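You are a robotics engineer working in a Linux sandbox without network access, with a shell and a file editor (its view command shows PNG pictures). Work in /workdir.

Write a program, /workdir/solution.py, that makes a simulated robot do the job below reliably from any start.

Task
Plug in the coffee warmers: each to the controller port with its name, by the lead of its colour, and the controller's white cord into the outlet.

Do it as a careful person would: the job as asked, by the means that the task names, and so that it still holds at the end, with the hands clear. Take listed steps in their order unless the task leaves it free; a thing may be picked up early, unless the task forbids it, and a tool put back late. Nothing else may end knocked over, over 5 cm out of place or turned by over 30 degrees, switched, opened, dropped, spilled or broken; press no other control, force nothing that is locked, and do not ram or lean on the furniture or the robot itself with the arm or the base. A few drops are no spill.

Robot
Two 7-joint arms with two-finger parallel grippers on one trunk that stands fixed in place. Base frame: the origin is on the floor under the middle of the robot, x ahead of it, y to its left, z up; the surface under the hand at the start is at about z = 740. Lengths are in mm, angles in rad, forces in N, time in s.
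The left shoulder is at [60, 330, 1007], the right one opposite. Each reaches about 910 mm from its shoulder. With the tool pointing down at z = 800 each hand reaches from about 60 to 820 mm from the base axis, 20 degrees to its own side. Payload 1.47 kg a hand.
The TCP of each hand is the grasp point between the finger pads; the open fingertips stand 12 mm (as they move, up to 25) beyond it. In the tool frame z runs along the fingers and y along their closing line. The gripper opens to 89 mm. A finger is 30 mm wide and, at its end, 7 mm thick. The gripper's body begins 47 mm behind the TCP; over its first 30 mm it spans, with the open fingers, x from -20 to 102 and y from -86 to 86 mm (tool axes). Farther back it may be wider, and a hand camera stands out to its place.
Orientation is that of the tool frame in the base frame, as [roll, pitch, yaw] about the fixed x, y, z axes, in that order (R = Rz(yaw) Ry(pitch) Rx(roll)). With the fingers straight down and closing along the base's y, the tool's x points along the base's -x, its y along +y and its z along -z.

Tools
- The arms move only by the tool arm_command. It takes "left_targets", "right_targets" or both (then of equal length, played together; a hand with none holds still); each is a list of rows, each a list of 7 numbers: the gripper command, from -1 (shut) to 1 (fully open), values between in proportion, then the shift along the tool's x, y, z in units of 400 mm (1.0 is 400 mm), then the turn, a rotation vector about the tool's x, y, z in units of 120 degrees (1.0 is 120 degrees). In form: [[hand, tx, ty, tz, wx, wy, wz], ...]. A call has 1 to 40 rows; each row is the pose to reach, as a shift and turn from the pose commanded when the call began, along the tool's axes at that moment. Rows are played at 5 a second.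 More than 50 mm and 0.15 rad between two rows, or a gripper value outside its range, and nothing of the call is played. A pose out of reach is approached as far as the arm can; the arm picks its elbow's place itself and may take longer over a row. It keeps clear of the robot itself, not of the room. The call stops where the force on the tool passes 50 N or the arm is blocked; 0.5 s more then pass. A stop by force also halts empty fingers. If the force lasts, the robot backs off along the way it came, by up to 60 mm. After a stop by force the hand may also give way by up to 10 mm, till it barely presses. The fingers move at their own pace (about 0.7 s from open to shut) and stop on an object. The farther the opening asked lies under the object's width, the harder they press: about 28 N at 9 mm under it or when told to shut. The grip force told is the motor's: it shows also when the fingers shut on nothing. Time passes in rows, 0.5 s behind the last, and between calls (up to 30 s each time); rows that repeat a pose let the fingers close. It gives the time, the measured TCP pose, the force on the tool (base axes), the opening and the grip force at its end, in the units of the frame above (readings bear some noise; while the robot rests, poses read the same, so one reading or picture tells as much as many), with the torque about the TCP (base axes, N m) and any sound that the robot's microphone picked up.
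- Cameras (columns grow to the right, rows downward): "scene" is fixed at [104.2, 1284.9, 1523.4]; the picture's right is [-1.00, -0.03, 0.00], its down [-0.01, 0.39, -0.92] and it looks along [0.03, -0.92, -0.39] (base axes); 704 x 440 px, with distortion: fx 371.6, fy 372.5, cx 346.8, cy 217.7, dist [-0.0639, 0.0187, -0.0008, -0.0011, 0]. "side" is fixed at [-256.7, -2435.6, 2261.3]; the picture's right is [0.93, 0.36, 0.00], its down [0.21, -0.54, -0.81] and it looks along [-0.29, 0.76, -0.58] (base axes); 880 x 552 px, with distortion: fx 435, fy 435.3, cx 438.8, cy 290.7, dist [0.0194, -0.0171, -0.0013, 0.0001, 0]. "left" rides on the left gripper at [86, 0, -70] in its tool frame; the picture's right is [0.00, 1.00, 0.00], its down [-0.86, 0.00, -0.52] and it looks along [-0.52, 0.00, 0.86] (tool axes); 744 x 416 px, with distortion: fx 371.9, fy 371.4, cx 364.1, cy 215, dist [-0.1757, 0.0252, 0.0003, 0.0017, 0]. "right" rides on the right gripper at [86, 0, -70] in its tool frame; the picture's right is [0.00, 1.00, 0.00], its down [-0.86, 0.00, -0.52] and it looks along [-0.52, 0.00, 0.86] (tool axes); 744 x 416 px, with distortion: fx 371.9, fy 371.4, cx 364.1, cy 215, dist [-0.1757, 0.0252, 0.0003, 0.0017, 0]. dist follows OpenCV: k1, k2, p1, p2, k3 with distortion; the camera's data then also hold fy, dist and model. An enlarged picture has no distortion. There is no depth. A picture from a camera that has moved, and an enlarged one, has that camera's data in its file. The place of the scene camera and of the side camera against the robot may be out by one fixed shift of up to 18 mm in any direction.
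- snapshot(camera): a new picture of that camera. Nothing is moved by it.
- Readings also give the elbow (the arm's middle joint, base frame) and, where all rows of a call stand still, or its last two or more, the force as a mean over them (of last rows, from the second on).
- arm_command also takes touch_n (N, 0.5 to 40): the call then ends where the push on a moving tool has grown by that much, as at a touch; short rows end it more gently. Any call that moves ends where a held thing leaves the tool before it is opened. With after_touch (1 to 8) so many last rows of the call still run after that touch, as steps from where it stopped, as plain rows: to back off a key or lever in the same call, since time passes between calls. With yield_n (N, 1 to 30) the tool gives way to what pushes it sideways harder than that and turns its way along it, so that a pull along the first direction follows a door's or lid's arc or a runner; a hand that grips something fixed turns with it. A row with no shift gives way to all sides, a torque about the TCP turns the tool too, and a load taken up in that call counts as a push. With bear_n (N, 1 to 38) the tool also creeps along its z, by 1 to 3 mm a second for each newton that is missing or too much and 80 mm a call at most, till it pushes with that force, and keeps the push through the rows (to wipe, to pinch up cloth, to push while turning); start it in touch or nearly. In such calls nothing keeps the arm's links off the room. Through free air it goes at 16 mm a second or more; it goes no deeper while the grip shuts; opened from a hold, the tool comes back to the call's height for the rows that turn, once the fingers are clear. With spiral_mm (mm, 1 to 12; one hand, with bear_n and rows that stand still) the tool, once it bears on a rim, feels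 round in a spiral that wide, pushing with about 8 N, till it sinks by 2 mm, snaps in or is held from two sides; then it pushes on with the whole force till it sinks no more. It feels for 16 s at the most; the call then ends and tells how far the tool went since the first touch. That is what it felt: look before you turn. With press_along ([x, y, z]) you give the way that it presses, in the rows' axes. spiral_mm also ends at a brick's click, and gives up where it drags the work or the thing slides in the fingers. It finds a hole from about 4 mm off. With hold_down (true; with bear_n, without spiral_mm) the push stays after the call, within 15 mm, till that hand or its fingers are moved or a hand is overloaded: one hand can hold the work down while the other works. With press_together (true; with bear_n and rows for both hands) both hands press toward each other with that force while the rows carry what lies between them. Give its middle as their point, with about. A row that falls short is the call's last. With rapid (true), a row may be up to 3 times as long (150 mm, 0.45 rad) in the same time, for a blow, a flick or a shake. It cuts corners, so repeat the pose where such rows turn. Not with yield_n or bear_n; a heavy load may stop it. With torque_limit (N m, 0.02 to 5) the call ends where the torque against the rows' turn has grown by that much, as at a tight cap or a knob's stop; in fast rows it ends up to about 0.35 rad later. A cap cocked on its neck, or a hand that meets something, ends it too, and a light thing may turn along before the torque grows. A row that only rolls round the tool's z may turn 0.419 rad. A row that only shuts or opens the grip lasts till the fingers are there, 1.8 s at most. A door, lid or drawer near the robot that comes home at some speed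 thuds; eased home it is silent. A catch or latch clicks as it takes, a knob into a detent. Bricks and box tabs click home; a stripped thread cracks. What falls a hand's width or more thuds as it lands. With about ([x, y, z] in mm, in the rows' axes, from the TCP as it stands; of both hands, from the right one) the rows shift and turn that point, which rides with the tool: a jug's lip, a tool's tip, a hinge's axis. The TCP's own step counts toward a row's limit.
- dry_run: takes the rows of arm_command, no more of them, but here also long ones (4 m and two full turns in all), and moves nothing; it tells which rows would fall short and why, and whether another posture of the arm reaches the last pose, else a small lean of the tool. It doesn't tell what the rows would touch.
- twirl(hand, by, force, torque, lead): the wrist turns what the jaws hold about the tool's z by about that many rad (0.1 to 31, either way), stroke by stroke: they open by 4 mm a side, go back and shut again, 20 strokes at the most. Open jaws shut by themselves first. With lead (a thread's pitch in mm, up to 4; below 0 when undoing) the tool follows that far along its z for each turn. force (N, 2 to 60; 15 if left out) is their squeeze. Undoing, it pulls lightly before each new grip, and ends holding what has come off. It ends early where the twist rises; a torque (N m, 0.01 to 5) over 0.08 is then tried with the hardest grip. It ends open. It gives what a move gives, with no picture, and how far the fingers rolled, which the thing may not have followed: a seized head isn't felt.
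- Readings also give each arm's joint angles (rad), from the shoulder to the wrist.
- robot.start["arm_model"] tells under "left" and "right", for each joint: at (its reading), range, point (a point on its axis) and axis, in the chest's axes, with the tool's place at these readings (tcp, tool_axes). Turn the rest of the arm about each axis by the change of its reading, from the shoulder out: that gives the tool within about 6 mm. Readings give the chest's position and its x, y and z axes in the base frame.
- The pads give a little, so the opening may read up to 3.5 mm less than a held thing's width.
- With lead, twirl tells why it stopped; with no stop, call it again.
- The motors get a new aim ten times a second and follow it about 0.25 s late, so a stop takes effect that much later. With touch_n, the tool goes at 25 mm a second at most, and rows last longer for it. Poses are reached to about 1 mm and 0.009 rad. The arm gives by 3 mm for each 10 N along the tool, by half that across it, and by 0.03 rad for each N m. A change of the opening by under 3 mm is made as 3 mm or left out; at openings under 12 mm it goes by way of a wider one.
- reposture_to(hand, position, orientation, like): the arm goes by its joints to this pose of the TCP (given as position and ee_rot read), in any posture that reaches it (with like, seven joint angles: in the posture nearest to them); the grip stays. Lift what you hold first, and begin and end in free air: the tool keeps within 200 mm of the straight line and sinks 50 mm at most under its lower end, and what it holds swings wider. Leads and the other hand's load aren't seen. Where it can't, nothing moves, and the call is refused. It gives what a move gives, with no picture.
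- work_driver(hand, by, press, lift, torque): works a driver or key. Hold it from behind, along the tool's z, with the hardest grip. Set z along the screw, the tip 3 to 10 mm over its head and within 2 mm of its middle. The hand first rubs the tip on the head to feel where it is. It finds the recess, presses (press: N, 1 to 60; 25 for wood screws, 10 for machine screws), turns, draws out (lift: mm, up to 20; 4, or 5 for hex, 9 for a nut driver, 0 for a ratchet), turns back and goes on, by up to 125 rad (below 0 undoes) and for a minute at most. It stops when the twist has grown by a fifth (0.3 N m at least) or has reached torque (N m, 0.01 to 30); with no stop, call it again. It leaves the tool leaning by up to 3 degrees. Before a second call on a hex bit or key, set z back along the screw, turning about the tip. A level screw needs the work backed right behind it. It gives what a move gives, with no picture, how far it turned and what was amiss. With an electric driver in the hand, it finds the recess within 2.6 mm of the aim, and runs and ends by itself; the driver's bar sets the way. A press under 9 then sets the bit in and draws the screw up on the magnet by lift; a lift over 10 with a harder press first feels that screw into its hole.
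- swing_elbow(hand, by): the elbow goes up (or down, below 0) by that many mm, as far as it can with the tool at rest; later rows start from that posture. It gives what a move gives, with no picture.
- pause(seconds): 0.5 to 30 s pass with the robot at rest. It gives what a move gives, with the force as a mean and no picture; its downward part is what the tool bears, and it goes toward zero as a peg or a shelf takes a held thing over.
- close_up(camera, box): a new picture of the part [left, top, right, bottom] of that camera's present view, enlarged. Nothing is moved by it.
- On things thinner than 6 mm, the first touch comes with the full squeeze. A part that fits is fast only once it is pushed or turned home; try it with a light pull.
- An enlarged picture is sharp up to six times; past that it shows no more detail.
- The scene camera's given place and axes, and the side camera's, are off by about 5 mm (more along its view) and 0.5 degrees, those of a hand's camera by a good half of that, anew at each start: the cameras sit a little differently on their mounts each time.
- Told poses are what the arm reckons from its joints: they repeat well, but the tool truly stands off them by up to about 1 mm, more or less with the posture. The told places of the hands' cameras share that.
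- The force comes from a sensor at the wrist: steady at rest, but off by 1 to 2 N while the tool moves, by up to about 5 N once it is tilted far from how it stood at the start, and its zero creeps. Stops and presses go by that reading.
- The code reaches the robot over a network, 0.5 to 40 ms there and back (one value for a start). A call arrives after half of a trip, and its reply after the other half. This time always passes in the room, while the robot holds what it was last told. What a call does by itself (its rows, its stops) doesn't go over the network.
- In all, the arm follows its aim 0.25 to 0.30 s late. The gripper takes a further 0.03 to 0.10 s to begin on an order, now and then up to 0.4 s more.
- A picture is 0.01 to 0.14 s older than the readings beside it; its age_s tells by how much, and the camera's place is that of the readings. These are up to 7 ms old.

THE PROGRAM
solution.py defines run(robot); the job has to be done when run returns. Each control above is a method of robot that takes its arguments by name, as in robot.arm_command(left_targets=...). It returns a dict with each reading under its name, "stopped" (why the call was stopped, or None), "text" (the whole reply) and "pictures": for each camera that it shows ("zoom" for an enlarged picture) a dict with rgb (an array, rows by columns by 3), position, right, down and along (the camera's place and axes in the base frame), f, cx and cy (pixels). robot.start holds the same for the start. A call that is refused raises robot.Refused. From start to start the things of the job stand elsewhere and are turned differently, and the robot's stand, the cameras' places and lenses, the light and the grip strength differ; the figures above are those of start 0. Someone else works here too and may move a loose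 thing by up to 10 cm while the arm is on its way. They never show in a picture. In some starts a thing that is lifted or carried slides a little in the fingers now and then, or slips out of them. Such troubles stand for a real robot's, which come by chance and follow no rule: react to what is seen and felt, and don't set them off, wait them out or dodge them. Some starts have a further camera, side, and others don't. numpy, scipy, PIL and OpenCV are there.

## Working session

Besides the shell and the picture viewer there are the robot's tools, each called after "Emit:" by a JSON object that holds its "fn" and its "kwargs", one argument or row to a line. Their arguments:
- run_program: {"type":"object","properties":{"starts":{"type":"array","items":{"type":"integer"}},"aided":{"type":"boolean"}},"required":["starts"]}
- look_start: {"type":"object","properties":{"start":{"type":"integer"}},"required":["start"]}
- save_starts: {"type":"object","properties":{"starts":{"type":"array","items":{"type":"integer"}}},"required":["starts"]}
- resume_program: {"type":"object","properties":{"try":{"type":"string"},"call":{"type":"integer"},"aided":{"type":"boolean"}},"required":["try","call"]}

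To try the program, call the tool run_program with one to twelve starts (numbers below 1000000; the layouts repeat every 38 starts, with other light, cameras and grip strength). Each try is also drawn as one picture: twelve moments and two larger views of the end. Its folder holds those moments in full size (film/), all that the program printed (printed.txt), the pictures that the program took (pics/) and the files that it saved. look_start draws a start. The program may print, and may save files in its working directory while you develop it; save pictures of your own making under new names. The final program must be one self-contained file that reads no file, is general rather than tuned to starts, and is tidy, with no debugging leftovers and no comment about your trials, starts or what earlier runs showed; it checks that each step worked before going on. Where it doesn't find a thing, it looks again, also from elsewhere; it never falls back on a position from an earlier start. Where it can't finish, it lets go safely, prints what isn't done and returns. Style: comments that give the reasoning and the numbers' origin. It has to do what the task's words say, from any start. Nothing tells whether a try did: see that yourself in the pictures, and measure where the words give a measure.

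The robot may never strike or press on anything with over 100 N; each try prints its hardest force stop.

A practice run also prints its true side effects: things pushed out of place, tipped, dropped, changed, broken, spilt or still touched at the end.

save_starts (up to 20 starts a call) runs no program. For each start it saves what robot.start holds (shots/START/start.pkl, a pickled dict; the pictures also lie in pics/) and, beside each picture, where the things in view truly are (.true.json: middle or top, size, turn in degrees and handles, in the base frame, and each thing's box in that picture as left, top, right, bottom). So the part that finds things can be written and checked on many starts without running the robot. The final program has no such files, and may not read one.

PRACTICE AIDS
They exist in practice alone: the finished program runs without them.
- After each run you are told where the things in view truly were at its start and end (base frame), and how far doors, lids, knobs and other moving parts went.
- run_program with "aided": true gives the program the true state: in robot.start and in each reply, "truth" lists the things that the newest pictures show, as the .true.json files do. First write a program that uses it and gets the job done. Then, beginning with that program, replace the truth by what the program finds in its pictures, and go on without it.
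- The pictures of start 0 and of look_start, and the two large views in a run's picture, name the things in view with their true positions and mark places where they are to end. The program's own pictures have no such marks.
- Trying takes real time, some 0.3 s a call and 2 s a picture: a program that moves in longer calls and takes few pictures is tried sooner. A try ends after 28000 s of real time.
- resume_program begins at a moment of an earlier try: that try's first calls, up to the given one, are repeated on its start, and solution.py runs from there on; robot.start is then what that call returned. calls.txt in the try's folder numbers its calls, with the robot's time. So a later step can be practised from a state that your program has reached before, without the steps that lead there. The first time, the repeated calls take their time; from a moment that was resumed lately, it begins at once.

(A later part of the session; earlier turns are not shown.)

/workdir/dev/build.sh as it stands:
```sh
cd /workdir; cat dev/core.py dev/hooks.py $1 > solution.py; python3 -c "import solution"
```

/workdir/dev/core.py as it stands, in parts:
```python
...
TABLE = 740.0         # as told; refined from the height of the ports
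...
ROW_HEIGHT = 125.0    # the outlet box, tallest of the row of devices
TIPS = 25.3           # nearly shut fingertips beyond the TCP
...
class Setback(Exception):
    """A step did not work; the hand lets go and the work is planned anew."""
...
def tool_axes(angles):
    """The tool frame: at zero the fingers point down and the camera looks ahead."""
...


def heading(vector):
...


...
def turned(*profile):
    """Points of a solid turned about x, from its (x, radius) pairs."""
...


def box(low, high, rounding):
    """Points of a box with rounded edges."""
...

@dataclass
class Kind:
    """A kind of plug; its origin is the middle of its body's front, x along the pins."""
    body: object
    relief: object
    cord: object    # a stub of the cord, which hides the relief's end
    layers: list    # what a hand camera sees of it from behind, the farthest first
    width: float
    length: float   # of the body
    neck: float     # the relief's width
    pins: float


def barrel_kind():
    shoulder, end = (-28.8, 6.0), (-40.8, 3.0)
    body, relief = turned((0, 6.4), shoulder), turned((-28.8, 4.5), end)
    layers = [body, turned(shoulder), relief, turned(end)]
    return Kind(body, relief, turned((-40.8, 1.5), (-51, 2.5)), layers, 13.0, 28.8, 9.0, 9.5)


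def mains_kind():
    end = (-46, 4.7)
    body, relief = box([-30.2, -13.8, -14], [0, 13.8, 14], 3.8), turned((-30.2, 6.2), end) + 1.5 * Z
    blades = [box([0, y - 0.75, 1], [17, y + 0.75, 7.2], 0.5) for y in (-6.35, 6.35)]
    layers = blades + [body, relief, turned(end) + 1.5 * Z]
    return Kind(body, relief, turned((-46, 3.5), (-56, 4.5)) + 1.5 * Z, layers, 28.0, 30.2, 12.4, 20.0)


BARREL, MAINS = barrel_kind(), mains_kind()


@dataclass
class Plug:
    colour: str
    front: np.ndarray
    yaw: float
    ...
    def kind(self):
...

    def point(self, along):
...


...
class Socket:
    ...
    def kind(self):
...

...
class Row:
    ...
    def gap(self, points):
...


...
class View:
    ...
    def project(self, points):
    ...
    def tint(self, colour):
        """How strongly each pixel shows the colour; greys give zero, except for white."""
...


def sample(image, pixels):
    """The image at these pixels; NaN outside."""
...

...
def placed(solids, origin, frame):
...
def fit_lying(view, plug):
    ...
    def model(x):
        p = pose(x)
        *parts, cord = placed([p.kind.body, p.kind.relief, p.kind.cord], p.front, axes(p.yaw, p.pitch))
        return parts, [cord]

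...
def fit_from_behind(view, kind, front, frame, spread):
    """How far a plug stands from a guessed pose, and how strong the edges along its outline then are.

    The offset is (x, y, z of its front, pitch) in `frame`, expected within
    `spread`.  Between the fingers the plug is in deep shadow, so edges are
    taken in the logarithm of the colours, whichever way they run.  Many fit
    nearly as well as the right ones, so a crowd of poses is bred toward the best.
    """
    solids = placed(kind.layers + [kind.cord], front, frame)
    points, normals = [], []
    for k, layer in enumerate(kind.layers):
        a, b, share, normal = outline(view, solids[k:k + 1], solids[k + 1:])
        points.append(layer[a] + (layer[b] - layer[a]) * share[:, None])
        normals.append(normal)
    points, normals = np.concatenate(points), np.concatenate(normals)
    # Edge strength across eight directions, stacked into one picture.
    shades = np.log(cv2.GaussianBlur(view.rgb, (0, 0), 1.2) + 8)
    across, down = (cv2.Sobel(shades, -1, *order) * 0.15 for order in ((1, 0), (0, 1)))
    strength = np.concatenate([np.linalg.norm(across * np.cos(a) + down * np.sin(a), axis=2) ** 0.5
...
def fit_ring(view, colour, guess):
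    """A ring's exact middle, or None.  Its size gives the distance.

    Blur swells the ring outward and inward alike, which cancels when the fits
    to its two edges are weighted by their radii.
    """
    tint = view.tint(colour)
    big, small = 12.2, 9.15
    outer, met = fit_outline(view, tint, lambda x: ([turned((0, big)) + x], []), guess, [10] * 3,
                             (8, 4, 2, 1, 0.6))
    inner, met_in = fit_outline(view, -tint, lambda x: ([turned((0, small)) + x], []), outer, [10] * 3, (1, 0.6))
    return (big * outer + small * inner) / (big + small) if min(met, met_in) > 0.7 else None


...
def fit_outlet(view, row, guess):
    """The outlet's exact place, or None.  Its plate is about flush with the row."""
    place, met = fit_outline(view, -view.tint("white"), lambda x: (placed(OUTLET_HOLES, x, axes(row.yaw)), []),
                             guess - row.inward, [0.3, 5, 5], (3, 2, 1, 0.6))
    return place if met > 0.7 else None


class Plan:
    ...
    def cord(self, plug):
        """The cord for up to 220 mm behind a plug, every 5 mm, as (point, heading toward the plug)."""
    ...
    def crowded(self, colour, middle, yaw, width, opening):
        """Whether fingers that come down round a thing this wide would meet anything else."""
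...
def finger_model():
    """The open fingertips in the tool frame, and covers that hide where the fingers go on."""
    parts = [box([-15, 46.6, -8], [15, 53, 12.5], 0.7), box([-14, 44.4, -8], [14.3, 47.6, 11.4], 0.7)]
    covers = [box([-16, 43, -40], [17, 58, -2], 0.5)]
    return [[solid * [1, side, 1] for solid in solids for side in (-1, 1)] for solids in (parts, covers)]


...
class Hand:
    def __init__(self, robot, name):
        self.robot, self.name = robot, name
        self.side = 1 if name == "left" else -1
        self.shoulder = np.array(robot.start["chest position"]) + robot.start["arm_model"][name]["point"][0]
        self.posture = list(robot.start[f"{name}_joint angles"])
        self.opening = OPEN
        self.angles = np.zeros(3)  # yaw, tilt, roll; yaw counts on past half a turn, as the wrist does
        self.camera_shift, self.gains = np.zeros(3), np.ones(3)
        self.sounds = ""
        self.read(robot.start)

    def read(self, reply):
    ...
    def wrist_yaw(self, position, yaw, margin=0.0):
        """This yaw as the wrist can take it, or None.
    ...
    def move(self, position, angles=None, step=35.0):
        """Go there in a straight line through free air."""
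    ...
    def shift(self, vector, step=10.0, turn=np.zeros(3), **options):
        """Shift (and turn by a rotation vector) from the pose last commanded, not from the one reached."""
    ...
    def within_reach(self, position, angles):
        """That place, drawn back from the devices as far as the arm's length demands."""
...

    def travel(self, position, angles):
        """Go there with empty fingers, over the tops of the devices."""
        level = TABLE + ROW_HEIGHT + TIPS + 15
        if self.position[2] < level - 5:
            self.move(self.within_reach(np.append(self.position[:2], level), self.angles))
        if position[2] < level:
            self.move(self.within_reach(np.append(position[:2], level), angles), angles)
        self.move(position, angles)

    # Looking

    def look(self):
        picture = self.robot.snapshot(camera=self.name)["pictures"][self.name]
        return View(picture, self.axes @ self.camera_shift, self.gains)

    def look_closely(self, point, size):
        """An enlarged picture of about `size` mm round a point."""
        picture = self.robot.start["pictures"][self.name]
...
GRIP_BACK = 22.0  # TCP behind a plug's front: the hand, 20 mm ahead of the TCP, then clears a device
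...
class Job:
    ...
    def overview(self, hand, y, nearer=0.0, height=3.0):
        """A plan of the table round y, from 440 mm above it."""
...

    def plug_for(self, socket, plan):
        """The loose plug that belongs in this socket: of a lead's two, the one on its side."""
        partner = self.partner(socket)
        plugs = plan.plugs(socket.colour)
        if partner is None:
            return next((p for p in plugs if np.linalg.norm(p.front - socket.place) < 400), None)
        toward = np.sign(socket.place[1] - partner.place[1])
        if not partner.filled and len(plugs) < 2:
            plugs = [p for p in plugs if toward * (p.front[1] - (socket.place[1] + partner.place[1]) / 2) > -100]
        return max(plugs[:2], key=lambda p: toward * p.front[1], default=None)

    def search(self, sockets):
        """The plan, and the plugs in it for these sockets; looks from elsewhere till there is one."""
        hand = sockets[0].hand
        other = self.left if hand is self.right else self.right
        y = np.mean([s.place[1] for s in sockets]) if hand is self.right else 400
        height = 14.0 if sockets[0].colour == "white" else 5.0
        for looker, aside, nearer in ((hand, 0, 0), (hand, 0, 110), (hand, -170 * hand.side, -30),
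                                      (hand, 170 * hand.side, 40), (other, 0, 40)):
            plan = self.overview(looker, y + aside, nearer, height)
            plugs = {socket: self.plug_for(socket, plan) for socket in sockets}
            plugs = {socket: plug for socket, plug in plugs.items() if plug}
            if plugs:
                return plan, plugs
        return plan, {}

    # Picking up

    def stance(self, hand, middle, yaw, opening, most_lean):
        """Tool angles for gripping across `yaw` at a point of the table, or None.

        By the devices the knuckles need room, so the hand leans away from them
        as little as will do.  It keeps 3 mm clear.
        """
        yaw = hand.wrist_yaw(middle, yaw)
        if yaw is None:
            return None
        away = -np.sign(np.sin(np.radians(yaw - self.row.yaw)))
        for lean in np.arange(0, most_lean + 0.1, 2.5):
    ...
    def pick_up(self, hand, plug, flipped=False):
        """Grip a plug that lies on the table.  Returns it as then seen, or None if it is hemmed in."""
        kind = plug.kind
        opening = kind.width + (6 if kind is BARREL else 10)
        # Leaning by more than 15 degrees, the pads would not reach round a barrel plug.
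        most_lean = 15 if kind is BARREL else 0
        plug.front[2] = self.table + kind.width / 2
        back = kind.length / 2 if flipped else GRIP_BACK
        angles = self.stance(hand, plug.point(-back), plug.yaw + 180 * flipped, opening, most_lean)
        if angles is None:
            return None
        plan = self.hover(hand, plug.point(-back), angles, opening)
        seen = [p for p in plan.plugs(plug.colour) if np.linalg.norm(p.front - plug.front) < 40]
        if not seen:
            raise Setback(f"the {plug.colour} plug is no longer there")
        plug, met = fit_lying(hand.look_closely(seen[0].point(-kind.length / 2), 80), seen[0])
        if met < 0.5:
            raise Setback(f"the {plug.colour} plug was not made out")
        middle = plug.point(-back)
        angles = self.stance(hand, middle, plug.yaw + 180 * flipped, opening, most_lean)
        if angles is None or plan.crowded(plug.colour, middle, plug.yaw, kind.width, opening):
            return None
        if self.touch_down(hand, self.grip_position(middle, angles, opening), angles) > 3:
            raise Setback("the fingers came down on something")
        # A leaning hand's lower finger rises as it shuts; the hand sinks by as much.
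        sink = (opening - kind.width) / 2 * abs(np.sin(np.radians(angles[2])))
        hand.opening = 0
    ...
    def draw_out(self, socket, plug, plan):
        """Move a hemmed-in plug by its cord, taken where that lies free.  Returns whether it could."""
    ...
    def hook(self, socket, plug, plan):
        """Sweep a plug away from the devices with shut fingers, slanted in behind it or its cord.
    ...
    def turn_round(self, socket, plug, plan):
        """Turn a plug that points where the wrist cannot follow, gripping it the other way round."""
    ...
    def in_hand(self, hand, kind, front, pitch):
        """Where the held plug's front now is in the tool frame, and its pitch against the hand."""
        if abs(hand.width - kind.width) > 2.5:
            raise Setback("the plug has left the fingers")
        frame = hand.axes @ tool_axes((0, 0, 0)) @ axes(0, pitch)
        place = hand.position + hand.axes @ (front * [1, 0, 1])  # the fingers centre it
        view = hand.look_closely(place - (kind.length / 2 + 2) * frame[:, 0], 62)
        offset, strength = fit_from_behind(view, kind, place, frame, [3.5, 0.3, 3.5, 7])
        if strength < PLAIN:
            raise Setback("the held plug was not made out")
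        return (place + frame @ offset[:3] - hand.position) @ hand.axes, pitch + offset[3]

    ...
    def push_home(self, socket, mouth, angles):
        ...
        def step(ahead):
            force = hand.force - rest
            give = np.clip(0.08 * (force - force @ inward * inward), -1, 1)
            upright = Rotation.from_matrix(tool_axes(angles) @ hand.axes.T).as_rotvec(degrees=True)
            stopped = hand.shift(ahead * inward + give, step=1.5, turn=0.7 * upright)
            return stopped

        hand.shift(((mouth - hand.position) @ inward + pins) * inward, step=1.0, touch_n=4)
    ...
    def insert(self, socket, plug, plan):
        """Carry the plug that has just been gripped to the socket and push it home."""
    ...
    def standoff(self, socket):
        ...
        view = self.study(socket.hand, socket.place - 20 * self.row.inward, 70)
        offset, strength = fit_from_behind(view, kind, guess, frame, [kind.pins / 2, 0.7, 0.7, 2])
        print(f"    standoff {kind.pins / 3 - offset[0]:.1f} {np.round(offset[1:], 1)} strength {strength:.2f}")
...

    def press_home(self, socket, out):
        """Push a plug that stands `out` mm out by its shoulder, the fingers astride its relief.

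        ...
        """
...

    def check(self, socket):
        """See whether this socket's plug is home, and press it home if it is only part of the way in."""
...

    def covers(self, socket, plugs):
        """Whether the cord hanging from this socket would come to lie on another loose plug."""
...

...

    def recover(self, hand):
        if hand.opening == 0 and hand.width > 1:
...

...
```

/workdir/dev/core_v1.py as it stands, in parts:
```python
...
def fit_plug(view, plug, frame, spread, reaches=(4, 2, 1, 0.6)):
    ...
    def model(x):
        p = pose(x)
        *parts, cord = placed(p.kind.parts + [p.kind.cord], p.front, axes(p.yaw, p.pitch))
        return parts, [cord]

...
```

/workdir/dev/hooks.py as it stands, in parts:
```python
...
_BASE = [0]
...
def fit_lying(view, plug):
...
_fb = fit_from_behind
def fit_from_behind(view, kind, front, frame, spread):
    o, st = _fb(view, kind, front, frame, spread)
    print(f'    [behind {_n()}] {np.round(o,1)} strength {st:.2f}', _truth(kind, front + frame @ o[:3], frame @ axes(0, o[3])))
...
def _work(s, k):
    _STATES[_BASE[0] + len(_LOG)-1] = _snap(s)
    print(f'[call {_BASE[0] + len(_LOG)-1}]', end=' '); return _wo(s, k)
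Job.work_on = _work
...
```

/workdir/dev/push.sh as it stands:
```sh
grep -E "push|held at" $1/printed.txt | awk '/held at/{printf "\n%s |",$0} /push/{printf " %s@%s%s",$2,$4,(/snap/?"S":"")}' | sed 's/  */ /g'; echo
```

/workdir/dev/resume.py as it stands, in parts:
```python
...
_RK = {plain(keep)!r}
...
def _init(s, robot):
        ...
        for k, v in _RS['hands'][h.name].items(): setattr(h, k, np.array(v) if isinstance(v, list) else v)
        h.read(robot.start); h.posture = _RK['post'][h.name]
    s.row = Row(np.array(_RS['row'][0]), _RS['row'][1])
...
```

```bash
cd /workdir && cat > dev/ed.py <<'EOF'
P='/workdir/dev/core.py'
s=open(P).read()
def rep(a,b,n=1):
    global s
    assert s.count(a)==n,(a,s.count(a))
    s=s.replace(a,b)
def between(a,b,new):
    global s
    assert s.count(a)==1,(a,s.count(a))
    i=s.index(a); j=s.index(b,i); s=s[:i]+new+s[j:]
def save(): open(P,'w').write(s)
EOF
cat > /tmp/e.py <<'EOF'
from ed import *
between('@dataclass\nclass Kind:','@dataclass\nclass Plug:','''@dataclass
class Kind:
    """A kind of plug; its origin is the middle of its body's front, x along the pins."""
    parts: list     # body and strain relief
    cord: object    # a stub of the cord, which hides the relief's end
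    seated: list    # what a hand camera sees of it from behind, the farthest part first
    held: list      # the same between the fingers
    width: float    # as the fingers read it
    length: float   # of the body
    neck: float     # the relief's width
    pins: float


def barrel_kind():
    shoulder, end = (-28.8, 6.0), (-40.8, 3.0)
    body, relief = turned((0, 7), (-27.5, 7), shoulder), turned((-28.8, 4.5), end)
    behind = [turned(shoulder), relief, turned(end)]
    pinched = turned((0, 6.4), shoulder)  # the pads hide the body's flanks
    return Kind([body, relief], turned((-40.8, 2.5), (-51, 3.5)), [body] + behind, [pinched] + behind,
                width=13.0, length=28.8, neck=9.0, pins=9.5)


def mains_kind():
    end = (-46, 4.7)
    body, relief = box([-30.2, -13.8, -14], [0, 13.8, 14], 3.8), turned((-30.2, 6.2), end) + 1.5 * Z
    seated = [body, relief, turned(end) + 1.5 * Z]
    blades = [box([0, y - 0.75, 1], [17, y + 0.75, 7.2], 0.5) for y in (-6.35, 6.35)]
    return Kind([body, relief], turned((-46, 3.5), (-56, 4.5)) + 1.5 * Z, seated, blades + seated,
                width=28.0, length=30.2, neck=12.4, pins=20.0)


BARREL, MAINS = barrel_kind(), mains_kind()


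''')
rep("placed([p.kind.body, p.kind.relief, p.kind.cord],","placed(p.kind.parts + [p.kind.cord],")
rep("def fit_from_behind(view, kind, front, frame, spread):","def fit_from_behind(view, layers, cord, front, frame, spread):")
rep("placed(kind.layers + [kind.cord], front, frame)","placed(layers + [cord], front, frame)")
rep("enumerate(kind.layers)","enumerate(layers)")
rep("fit_from_behind(view, kind, place, frame, [3.5, 0.3, 3.5, 7])","fit_from_behind(view, kind.held, kind.cord, place, frame, [3.5, 0.3, 3.5, 7])")
rep("big, small = 12.2, 9.15","big, small = 12.15, 9.1")
rep("box([-15, 46.6, -8], [15, 53, 12.5], 0.7), box([-14, 44.4, -8], [14.3, 47.6, 11.4], 0.7)","box([-15, 46.6, -8], [15, 53, 12], 0.7), box([-14, 44.4, -8], [14.3, 47.6, 10.9], 0.7)")
rep('''        self.posture = list(robot.start[f"{name}_joint angles"])\n''','')
between('    def travel(self','    # Looking','''    def posture(self, position, yaw):
        """Rough joint angles for a pose, with the elbow out to its own side.

        That keeps the arm off the upright upper arm, where joints 1 and 3 spin,
        and leaves the last joint room to turn the hand from the socket outward.
        """
        inward = -self.side * np.radians(heading(position - self.shoulder))
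        return [inward - 1.3, 0.8, 1.4, 2.1, -0.85, 1.0, inward + self.side * np.radians(yaw) - 2.6]

    def travel(self, position, angles):
        """Go there with empty fingers, by the joints, which may let the hand sink by 50 mm on the way."""
        level = TABLE + ROW_HEIGHT + TIPS + 50
        if self.position[2] < level - 5:
            self.move(self.within_reach(np.append(self.position[:2], level), self.angles))
        above = self.within_reach(np.append(position[:2], max(level, position[2])), angles)
        try:
            reply = self.robot.reposture_to(
                hand=self.name, position=above.tolist(),
                orientation=Rotation.from_matrix(tool_axes(angles)).as_euler("xyz").tolist(),
                like=[float(angle) for angle in self.posture(above, angles[0])])
            self.angles = np.array(angles, float)
            self.read(reply)
        except self.robot.Refused:
            print("    [refused]")
            self.move(above, angles)
        self.move(position, angles)

''')
rep('''            force = hand.force - rest
            give = np.clip(0.08 * (force - force @ inward * inward), -1, 1)
''','''            force = hand.force - rest
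            give = np.clip(0.15 * (force - force @ inward * inward), -1, 1) + 0.15 * ahead * Z
''')
rep('''            stopped = hand.shift(ahead * inward + give, step=1.5, turn=0.7 * upright)
            return stopped
''','''            return hand.shift(ahead * inward + give, step=1.5, turn=0.7 * upright)
''')
between("        offset, strength = fit_from_behind(view, kind, guess","    def press_home",'''        if kind is BARREL:
            shoulder = view.project(guess + np.arange(-30, -18)[:, None] * self.row.inward)
            there = np.median(sample(view.tint(socket.colour), shoulder[None])) > 15
        else:
            there = fit_outlet(view, self.row, socket.place) is None
        if not there:
            return None
        offset, _ = fit_from_behind(view, kind.seated, kind.cord, guess, frame, [kind.pins / 2, 0.7, 0.7, 2])
        # The camera looks down at 45 degrees, so a plug that seems high seems as much farther in.
        out = kind.pins / 3 - offset[0] - offset[2]
        print(f"    standoff {out:.1f}")
        return out

''')
rep("guess - row.inward, [0.3, 5, 5], (3, 2, 1, 0.6))","guess + (row.gap(guess) - 1) * row.inward, [0.3, 5, 5], (3, 2, 1, 0.6))")
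between("    def plug_for(self","    # Picking up",'''    def plug_for(self, socket, plan):
        """The loose plug that belongs in this socket: of a lead's two, the one on its side."""
        partner = self.partner(socket)
        plugs = plan.plugs(socket.colour)
        if partner is None:
            # Other white things stand about; the plug is the one with a cord, which leads to the controller.
            controller = min((s.place for s in self.sockets if s.device == "controller"), key=lambda p: p[1])
            return next((p for p in plugs if len(plan.cord(p)) > 12 and np.linalg.norm(p.front - controller) < 380),
                        None)
        toward = np.sign(socket.place[1] - partner.place[1])
        if not partner.filled and len(plugs) < 2:
            plugs = [p for p in plugs if toward * (p.front[1] - (socket.place[1] + partner.place[1]) / 2) > -100]
        return max(plugs[:2], key=lambda p: toward * p.front[1], default=None)

    def confirm(self, hand, plug):
        """The plug's exact pose from an enlarged picture, or None if the thing is not shaped like it."""
        plug.front[2] = self.table + plug.kind.width / 2
        plug, met = fit_lying(hand.look_closely(plug.point(-plug.kind.length / 2), 80), plug)
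        return plug if met > 0.5 else None

    def search(self, sockets):
        """The socket to serve next, its plug and the plan; looks from elsewhere till there is one."""
        hand = sockets[0].hand
        other = self.left if hand is self.right else self.right
        y = np.mean([s.place[1] for s in sockets]) if hand is self.right else 400
        height = 14.0 if sockets[0].colour == "white" else 5.0
        for looker, aside, nearer in ((hand, 0, 0), (hand, 0, 110), (hand, -170 * hand.side, -30),
                                      (hand, 170 * hand.side, 40), (other, 0, 40)):
            plan = self.overview(looker, y + aside, nearer, height)
            plugs = {socket: plug for socket in sockets if (plug := self.plug_for(socket, plan))}
            for socket in sorted(plugs, key=lambda s: self.rank(s, plugs, plan)):
                if plug := self.confirm(looker, plugs[socket]):
                    return socket, plug, plan
        for socket in sockets:
            socket.tries += 3
        raise Setback("no loose plug was found")

''')
between("        if not seen:\n","        middle = plug.point(-back)",'''        plug = self.confirm(hand, seen[0]) if seen else None
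        if plug is None:
            raise Setback("the plug is no longer there")
''')
rep("        plug.front[2] = self.table + kind.width / 2\n        back","        back")
between("    def covers(self","    def recover(",'''    def hemmed(self, plug, plan):
        return plan.crowded(plug.colour, plug.point(-GRIP_BACK), plug.yaw, plug.kind.width, plug.kind.width + 3)

    def cramped(self, plug):
        """Whether a plug lies along the devices with too little room for even a leaning hand."""
        return self.row.gap(plug.point(-GRIP_BACK)) < 20 + 27 * abs(np.sin(np.radians(plug.yaw - self.row.yaw)))

    def rank(self, socket, plugs, plan):
        """Sorts the sockets so that no cord comes to lie on a plug that is still loose.

        Cords hang from the sockets toward the middle of the row, so the inner ones come first.
        """
        partner = self.partner(socket)
        toward = np.sign(partner.place[1] - socket.place[1]) if partner else 0
        covers = any(-35 < toward * (p.point(-GRIP_BACK)[1] - socket.place[1]) < 200 and self.row.gap(p.front) < 190
                     for s, p in plugs.items() if s is not socket)
        return (socket.tries // 3, not self.cramped(plugs[socket]), self.hemmed(plugs[socket], plan), covers,
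                socket.hand.side * socket.place[1])

    def work_on(self, sockets):
        """One step toward filling one of these sockets, which all belong to one hand."""
        socket, plug, plan = self.search(sockets)
        hand, hemmed = socket.hand, self.hemmed(plug, plan)
        socket.tries += 1
        print(f"{socket}: {plug.colour} plug at {np.round(plug.front[:2])}, heading {plug.yaw:.0f}", hemmed, self.cramped(plug))
        if not hemmed and not self.cramped(plug):
            if hand.wrist_yaw(plug.front, plug.yaw) is None:
                if self.turn_round(socket, plug, plan):
                    return
            elif held := self.pick_up(hand, plug):
                self.insert(socket, held, plan)
                self.check(socket)
                return
        if self.row.gap(plug.point(-GRIP_BACK)) < 52 and not hemmed or not self.draw_out(socket, plug, plan):
            self.hook(socket, plug, plan)

''')
save()
h=open('/workdir/dev/hooks.py').read()
h=h.replace("def fit_from_behind(view, kind, front, frame, spread):\n    o, st = _fb(view, kind, front, frame, spread)","def fit_from_behind(view, layers, cord, front, frame, spread):\n    o, st = _fb(view, layers, cord, front, frame, spread); kind = BARREL if cord is BARREL.cord else MAINS")
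h=h.replace("print(f'[call {_BASE[0] + len(_LOG)-1}]', end=' ')","print(f'[call {_BASE[0] + len(_LOG)-1}]')")
open('/workdir/dev/hooks.py','w').write(h)
r=open('/workdir/dev/resume.py').read().replace("; h.posture = _RK['post'][h.name]","")
open('/workdir/dev/resume.py','w').write(r)
EOF
dev/py /tmp/e.py && cat >> dev/hooks.py <<'EOF'
_run2 = run
def run(robot):
    import builtins, io
    buf = io.StringIO(); real = builtins.print
    def _p(*a, **k): real(*a, **k, file=buf)
    globals()['print'] = _p
    try: _run2(robot)
    finally:
        open('trace.txt', 'w').write(buf.getvalue())
        lines = [l for l in buf.getvalue().splitlines() if any(w in l for w in ('setback', 'not done', 'Error', 'stopped', 'heard: p', 'heard: t', 'refused', '[cpu', '[hook', '[draw', '[turn', '[press'))]
        real('\n'.join(l[:130] for l in lines[-12:]))
EOF
sed -i 's/printed.txt/trace.txt/' dev/push.sh; sh dev/build.sh
```

```text
(no output)
```

Emit:
{"fn": "run_program", "kwargs": {
  "starts": [1,2,3,4,5,9],
  "aided": true
}}

```text
start 1: the program ran to its end; ended at 403 s after 300 calls; force stops 0; side effects: none; picture: runs/013_start1/film.png
truly, at the start (base frame, mm): green lead middle [401.0, 153.0, 743.0]; green plug middle [436.0, 465.0, 746.0], turned -9.0 degrees; green plug middle [366.0, -159.0, 746.0], turned 178.0 degrees; orange lead middle [497.0, 274.0, 743.0]; orange plug middle [501.0, 590.0, 746.0], turned -16.0 degrees; orange plug middle [493.0, -42.0, 746.0], turned -179.0 degrees; blue lead middle [538.0, 250.0, 743.0]; blue plug middle [542.0, 562.0, 746.0], turned -9.0 degrees; blue plug middle [535.0, -62.0, 746.0], turned -177.0 degrees; white mains cord middle [580.0, -149.0, 746.0]; white mains plug middle [574.0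, -201.0, 754.0], turned -89.0 degrees; catch pan middle [597.0, -375.0, 751.0], turned -90.0 degrees; red knob middle [485.0, -435.0, 754.0], turned -90.0 degrees
truly, at the end (base frame, mm): green lead middle [519.0, 290.0, 755.0]; green plug middle [633.0, 525.0, 780.0], turned 4.0 degrees; green plug middle [634.0, 58.0, 780.0], turned -175.0 degrees; orange lead middle [507.0, 141.0, 755.0]; orange plug middle [634.0, 365.0, 780.0], turned -98.0 degrees; orange plug middle [635.0, -78.0, 780.0], turned -169.0 degrees; blue lead middle [507.0, 156.0, 753.0]; blue plug middle [633.0, 205.0, 780.0], turned -11.0 degrees; blue plug middle [634.0, -10.0, 780.0], turned 174.0 degrees; white mains cord middle [599.0, -168.0, 770.0]; white mains plug middle [637.0, -225.0, 809.0], turned -90.0 degrees; red knob middle [485.0, -435.0, 754.0], turned -90.0 degrees; black chute middle [505.0, -515.0, 759.0], turned -90.0 degrees; catch pan middle [597.0, -375.0, 751.0], turned -90.0 degrees; wheel housing middle [605.0, -515.0, 760.0], turned -90.0 degrees; clear hopper middle [746.0, -375.0, 793.0], turned -90.0 degrees
[cpu] 13 pics 60

start 2: the program ran to its end; ended at 640 s after 464 calls; force stops 0; side effects: none; picture: runs/013_start2/film.png
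truly, at the start (base frame, mm): green lead middle [609.0, 222.0, 743.0]; green plug middle [605.0, 535.0, 746.0], turned -2.0 degrees; green plug middle [614.0, -92.0, 746.0], turned -175.0 degrees; orange lead middle [471.0, 231.0, 743.0]; orange plug middle [450.0, 546.0, 746.0], turned -11.0 degrees; orange plug middle [494.0, -84.0, 746.0], turned -174.0 degrees; blue lead middle [567.0, 179.0, 743.0]; blue plug middle [573.0, 491.0, 746.0], turned -9.0 degrees; blue plug middle [562.0, -133.0, 746.0], turned -178.0 degrees; white mains cord middle [572.0, -214.0, 746.0]; white mains plug middle [544.0, -277.0, 754.0], turned -86.0 degrees; catch pan middle [597.0, -425.0, 751.0], turned -90.0 degrees; red knob middle [485.0, -485.0, 754.0], turned -90.0 degrees
truly, at the end (base frame, mm): green lead middle [522.0, 241.0, 757.0]; green plug middle [635.0, 475.0, 780.0], turned 40.0 degrees; green plug middle [635.0, 8.0, 780.0], turned -91.0 degrees; orange lead middle [515.0, 100.0, 754.0]; orange plug middle [633.0, 315.0, 780.0], turned 120.0 degrees; orange plug middle [635.0, -128.0, 780.0], turned -166.0 degrees; blue lead middle [481.0, 46.0, 756.0]; blue plug middle [635.0, 155.0, 780.0], turned -36.0 degrees; blue plug middle [634.0, -60.0, 780.0], turned -159.0 degrees; white mains cord middle [600.0, -212.0, 770.0]; white mains plug middle [637.0, -275.0, 809.0], turned -90.0 degrees; red knob middle [485.0, -485.0, 754.0], turned -90.0 degrees; catch pan middle [597.0, -425.0, 751.0], turned -90.0 degrees; black chute middle [505.0, -565.0, 759.0], turned -90.0 degrees; wheel housing middle [605.0, -565.0, 760.0], turned -90.0 degrees
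    [draw_out 74]
    [hook 74]
    [draw_out 91]
    [draw_out 115]
    [hook 115]
    [draw_out 195]
    [hook 195]
    [draw_out 207]
    [hook 259]
    [draw_out 345]
    [draw_out 368]
[cpu] 18 pics 92

start 3: the program ran to its end; ended at 420 s after 321 calls; force stops 0; side effects: none; picture: runs/013_start3/film.png
truly, at the start (base frame, mm): green lead middle [466.0, -4.0, 743.0]; green plug middle [498.0, 308.0, 746.0], turned -8.0 degrees; green plug middle [436.0, -317.0, 746.0], turned 179.0 degrees; orange lead middle [564.0, 103.0, 743.0]; orange plug middle [538.0, 418.0, 746.0], turned -11.0 degrees; orange plug middle [591.0, -212.0, 746.0], turned -173.0 degrees; blue lead middle [644.0, 142.0, 743.0]; blue plug middle [658.0, 453.0, 746.0], turned -10.0 degrees; blue plug middle [631.0, -169.0, 746.0], turned -179.0 degrees; white mains cord middle [624.0, -331.0, 746.0]; white mains plug middle [601.0, -414.0, 754.0], turned -93.0 degrees
truly, at the end (base frame, mm): green lead middle [568.0, 134.0, 757.0]; green plug middle [684.0, 375.0, 780.0], turned 13.0 degrees; green plug middle [684.0, -91.0, 780.0], turned 161.0 degrees; orange lead middle [563.0, -7.0, 753.0]; orange plug middle [685.0, 215.0, 780.0], turned -72.0 degrees; orange plug middle [684.0, -228.0, 780.0], turned 169.0 degrees; blue lead middle [556.0, 2.0, 755.0]; blue plug middle [684.0, 55.0, 779.0], turned 70.0 degrees; blue plug middle [685.0, -160.0, 780.0], turned -98.0 degrees; white mains cord middle [649.0, -313.0, 769.0]; white mains plug middle [687.0, -375.0, 809.0], turned -90.0 degrees; red knob middle [535.0, -585.0, 754.0], turned -90.0 degrees
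    [draw_out 89]
[cpu] 13 pics 64

start 4: the program ran to its end; ended at 591 s after 419 calls; force stops 0; side effects: none; picture: runs/013_start4/film.png
truly, at the start (base frame, mm): green lead middle [503.0, 92.0, 743.0]; green plug middle [559.0, 401.0, 746.0], turned -12.0 degrees; green plug middle [449.0, -217.0, 746.0], turned 174.0 degrees; orange lead middle [636.0, 273.0, 743.0]; orange plug middle [613.0, 586.0, 746.0], turned -1.0 degrees; orange plug middle [661.0, -37.0, 746.0], turned -13.0 degrees; blue lead middle [617.0, 125.0, 744.0]; blue plug middle [608.0, 434.0, 747.0], turned -2.0 degrees; blue plug middle [631.0, -187.0, 746.0], turned 180.0 degrees; white mains cord middle [621.0, -271.0, 746.0]; white mains plug middle [588.0, -344.0, 754.0], turned -91.0 degrees
truly, at the end (base frame, mm): green lead middle [560.0, 193.0, 749.0]; green plug middle [684.0, 425.0, 779.0], turned 2.0 degrees; green plug middle [649.0, -68.0, 746.0], turned -128.0 degrees; orange lead middle [563.0, 40.0, 756.0]; orange plug middle [684.0, 265.0, 780.0], turned -48.0 degrees; orange plug middle [683.0, -178.0, 780.0], turned 147.0 degrees; blue lead middle [566.0, 49.0, 751.0]; blue plug middle [685.0, 106.0, 780.0], turned -175.0 degrees; blue plug middle [684.0, -110.0, 779.0], turned 173.0 degrees; white mains cord middle [649.0, -262.0, 770.0]; white mains plug middle [686.0, -325.0, 809.0], turned -90.0 degrees; red knob middle [535.0, -535.0, 754.0], turned -90.0 degrees; catch pan middle [647.0, -475.0, 751.0], turned -90.0 degrees
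    [hook 135]
    [draw_out 149]
    [hook 149]
    [ 156 heard: pop ]
    [draw_out 163]
    [draw_out 248]
    [draw_out 298]
    [hook 298]
    [draw_out 311]
    [hook 311]
    [press_home 355]
[cpu] 16 pics 78

start 5: the program ran to its end; ended at 659 s after 481 calls; force stops 0; side effects: none; picture: runs/013_start5/film.png
truly, at the start (base frame, mm): green lead middle [417.0, 64.0, 743.0]; green plug middle [403.0, 371.0, 746.0], turned -2.0 degrees; green plug middle [421.0, -244.0, 746.0], turned -164.0 degrees; orange lead middle [415.0, 144.0, 743.0]; orange plug middle [477.0, 454.0, 746.0], turned -7.0 degrees; orange plug middle [342.0, -162.0, 746.0], turned 170.0 degrees; blue lead middle [530.0, 134.0, 743.0]; blue plug middle [549.0, 445.0, 746.0], turned -11.0 degrees; blue plug middle [513.0, -178.0, 746.0], turned 180.0 degrees; white mains cord middle [569.0, -259.0, 746.0]; white mains plug middle [529.0, -329.0, 754.0], turned -96.0 degrees; red knob middle [485.0, -535.0, 754.0], turned -90.0 degrees; catch pan middle [598.0, -475.0, 751.0], turned -90.0 degrees
truly, at the end (base frame, mm): green lead middle [476.0, 118.0, 750.0]; green plug middle [494.0, 402.0, 746.0], turned 167.0 degrees; green plug middle [634.0, -42.0, 779.0], turned -159.0 degrees; orange lead middle [509.0, 50.0, 758.0]; orange plug middle [634.0, 265.0, 780.0], turned 0.0 degrees; orange plug middle [634.0, -177.0, 780.0], turned -151.0 degrees; blue lead middle [499.0, 45.0, 753.0]; blue plug middle [634.0, 105.0, 780.0], turned 7.0 degrees; blue plug middle [635.0, -110.0, 780.0], turned -179.0 degrees; white mains cord middle [600.0, -261.0, 770.0]; white mains plug middle [637.0, -325.0, 809.0], turned -90.0 degrees; red knob middle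 [485.0, -535.0, 754.0], turned -90.0 degrees; catch pan middle [598.0, -475.0, 751.0], turned -90.0 degrees; black chute middle [505.0, -615.0, 759.0], turned -90.0 degrees
    [press_home 82]
    [draw_out 264]
    [draw_out 287]
    [draw_out 310]
    [draw_out 333]
    [draw_out 355]
    [draw_out 378]
    [draw_out 401]
    [draw_out 423]
not done: the warmer's REGULAR port
[cpu] 16 pics 94

start 9: the program ran to its end; ended at 449 s after 334 calls; force stops 0; side effects: none; picture: runs/013_start9/film.png
truly, at the start (base frame, mm): green lead middle [397.0, -73.0, 743.0]; green plug middle [435.0, 238.0, 746.0], turned -9.0 degrees; green plug middle [359.0, -385.0, 746.0], turned 177.0 degrees; orange lead middle [466.0, 74.0, 743.0]; orange plug middle [434.0, 389.0, 746.0], turned 135.0 degrees; orange plug middle [475.0, -241.0, 746.0], turned 161.0 degrees; blue lead middle [528.0, 26.0, 743.0]; blue plug middle [539.0, 337.0, 746.0], turned -10.0 degrees; blue plug middle [519.0, -286.0, 746.0], turned 169.0 degrees; white mains cord middle [581.0, -346.0, 746.0]; white mains plug middle [578.0, -387.0, 754.0], turned -84.0 degrees
truly, at the end (base frame, mm): green lead middle [520.0, 89.0, 755.0]; green plug middle [633.0, 325.0, 779.0], turned 0.0 degrees; green plug middle [634.0, -142.0, 780.0], turned -156.0 degrees; orange lead middle [511.0, -61.0, 755.0]; orange plug middle [635.0, 165.0, 780.0], turned -111.0 degrees; orange plug middle [635.0, -277.0, 780.0], turned -169.0 degrees; blue lead middle [499.0, -51.0, 752.0]; blue plug middle [635.0, 5.0, 780.0], turned -73.0 degrees; blue plug middle [633.0, -210.0, 780.0], turned -180.0 degrees; white mains cord middle [599.0, -368.0, 769.0]; white mains plug middle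 [636.0, -425.0, 809.0], turned -90.0 degrees
    [press_home 77]
    [draw_out 210]
[cpu] 14 pics 63
```

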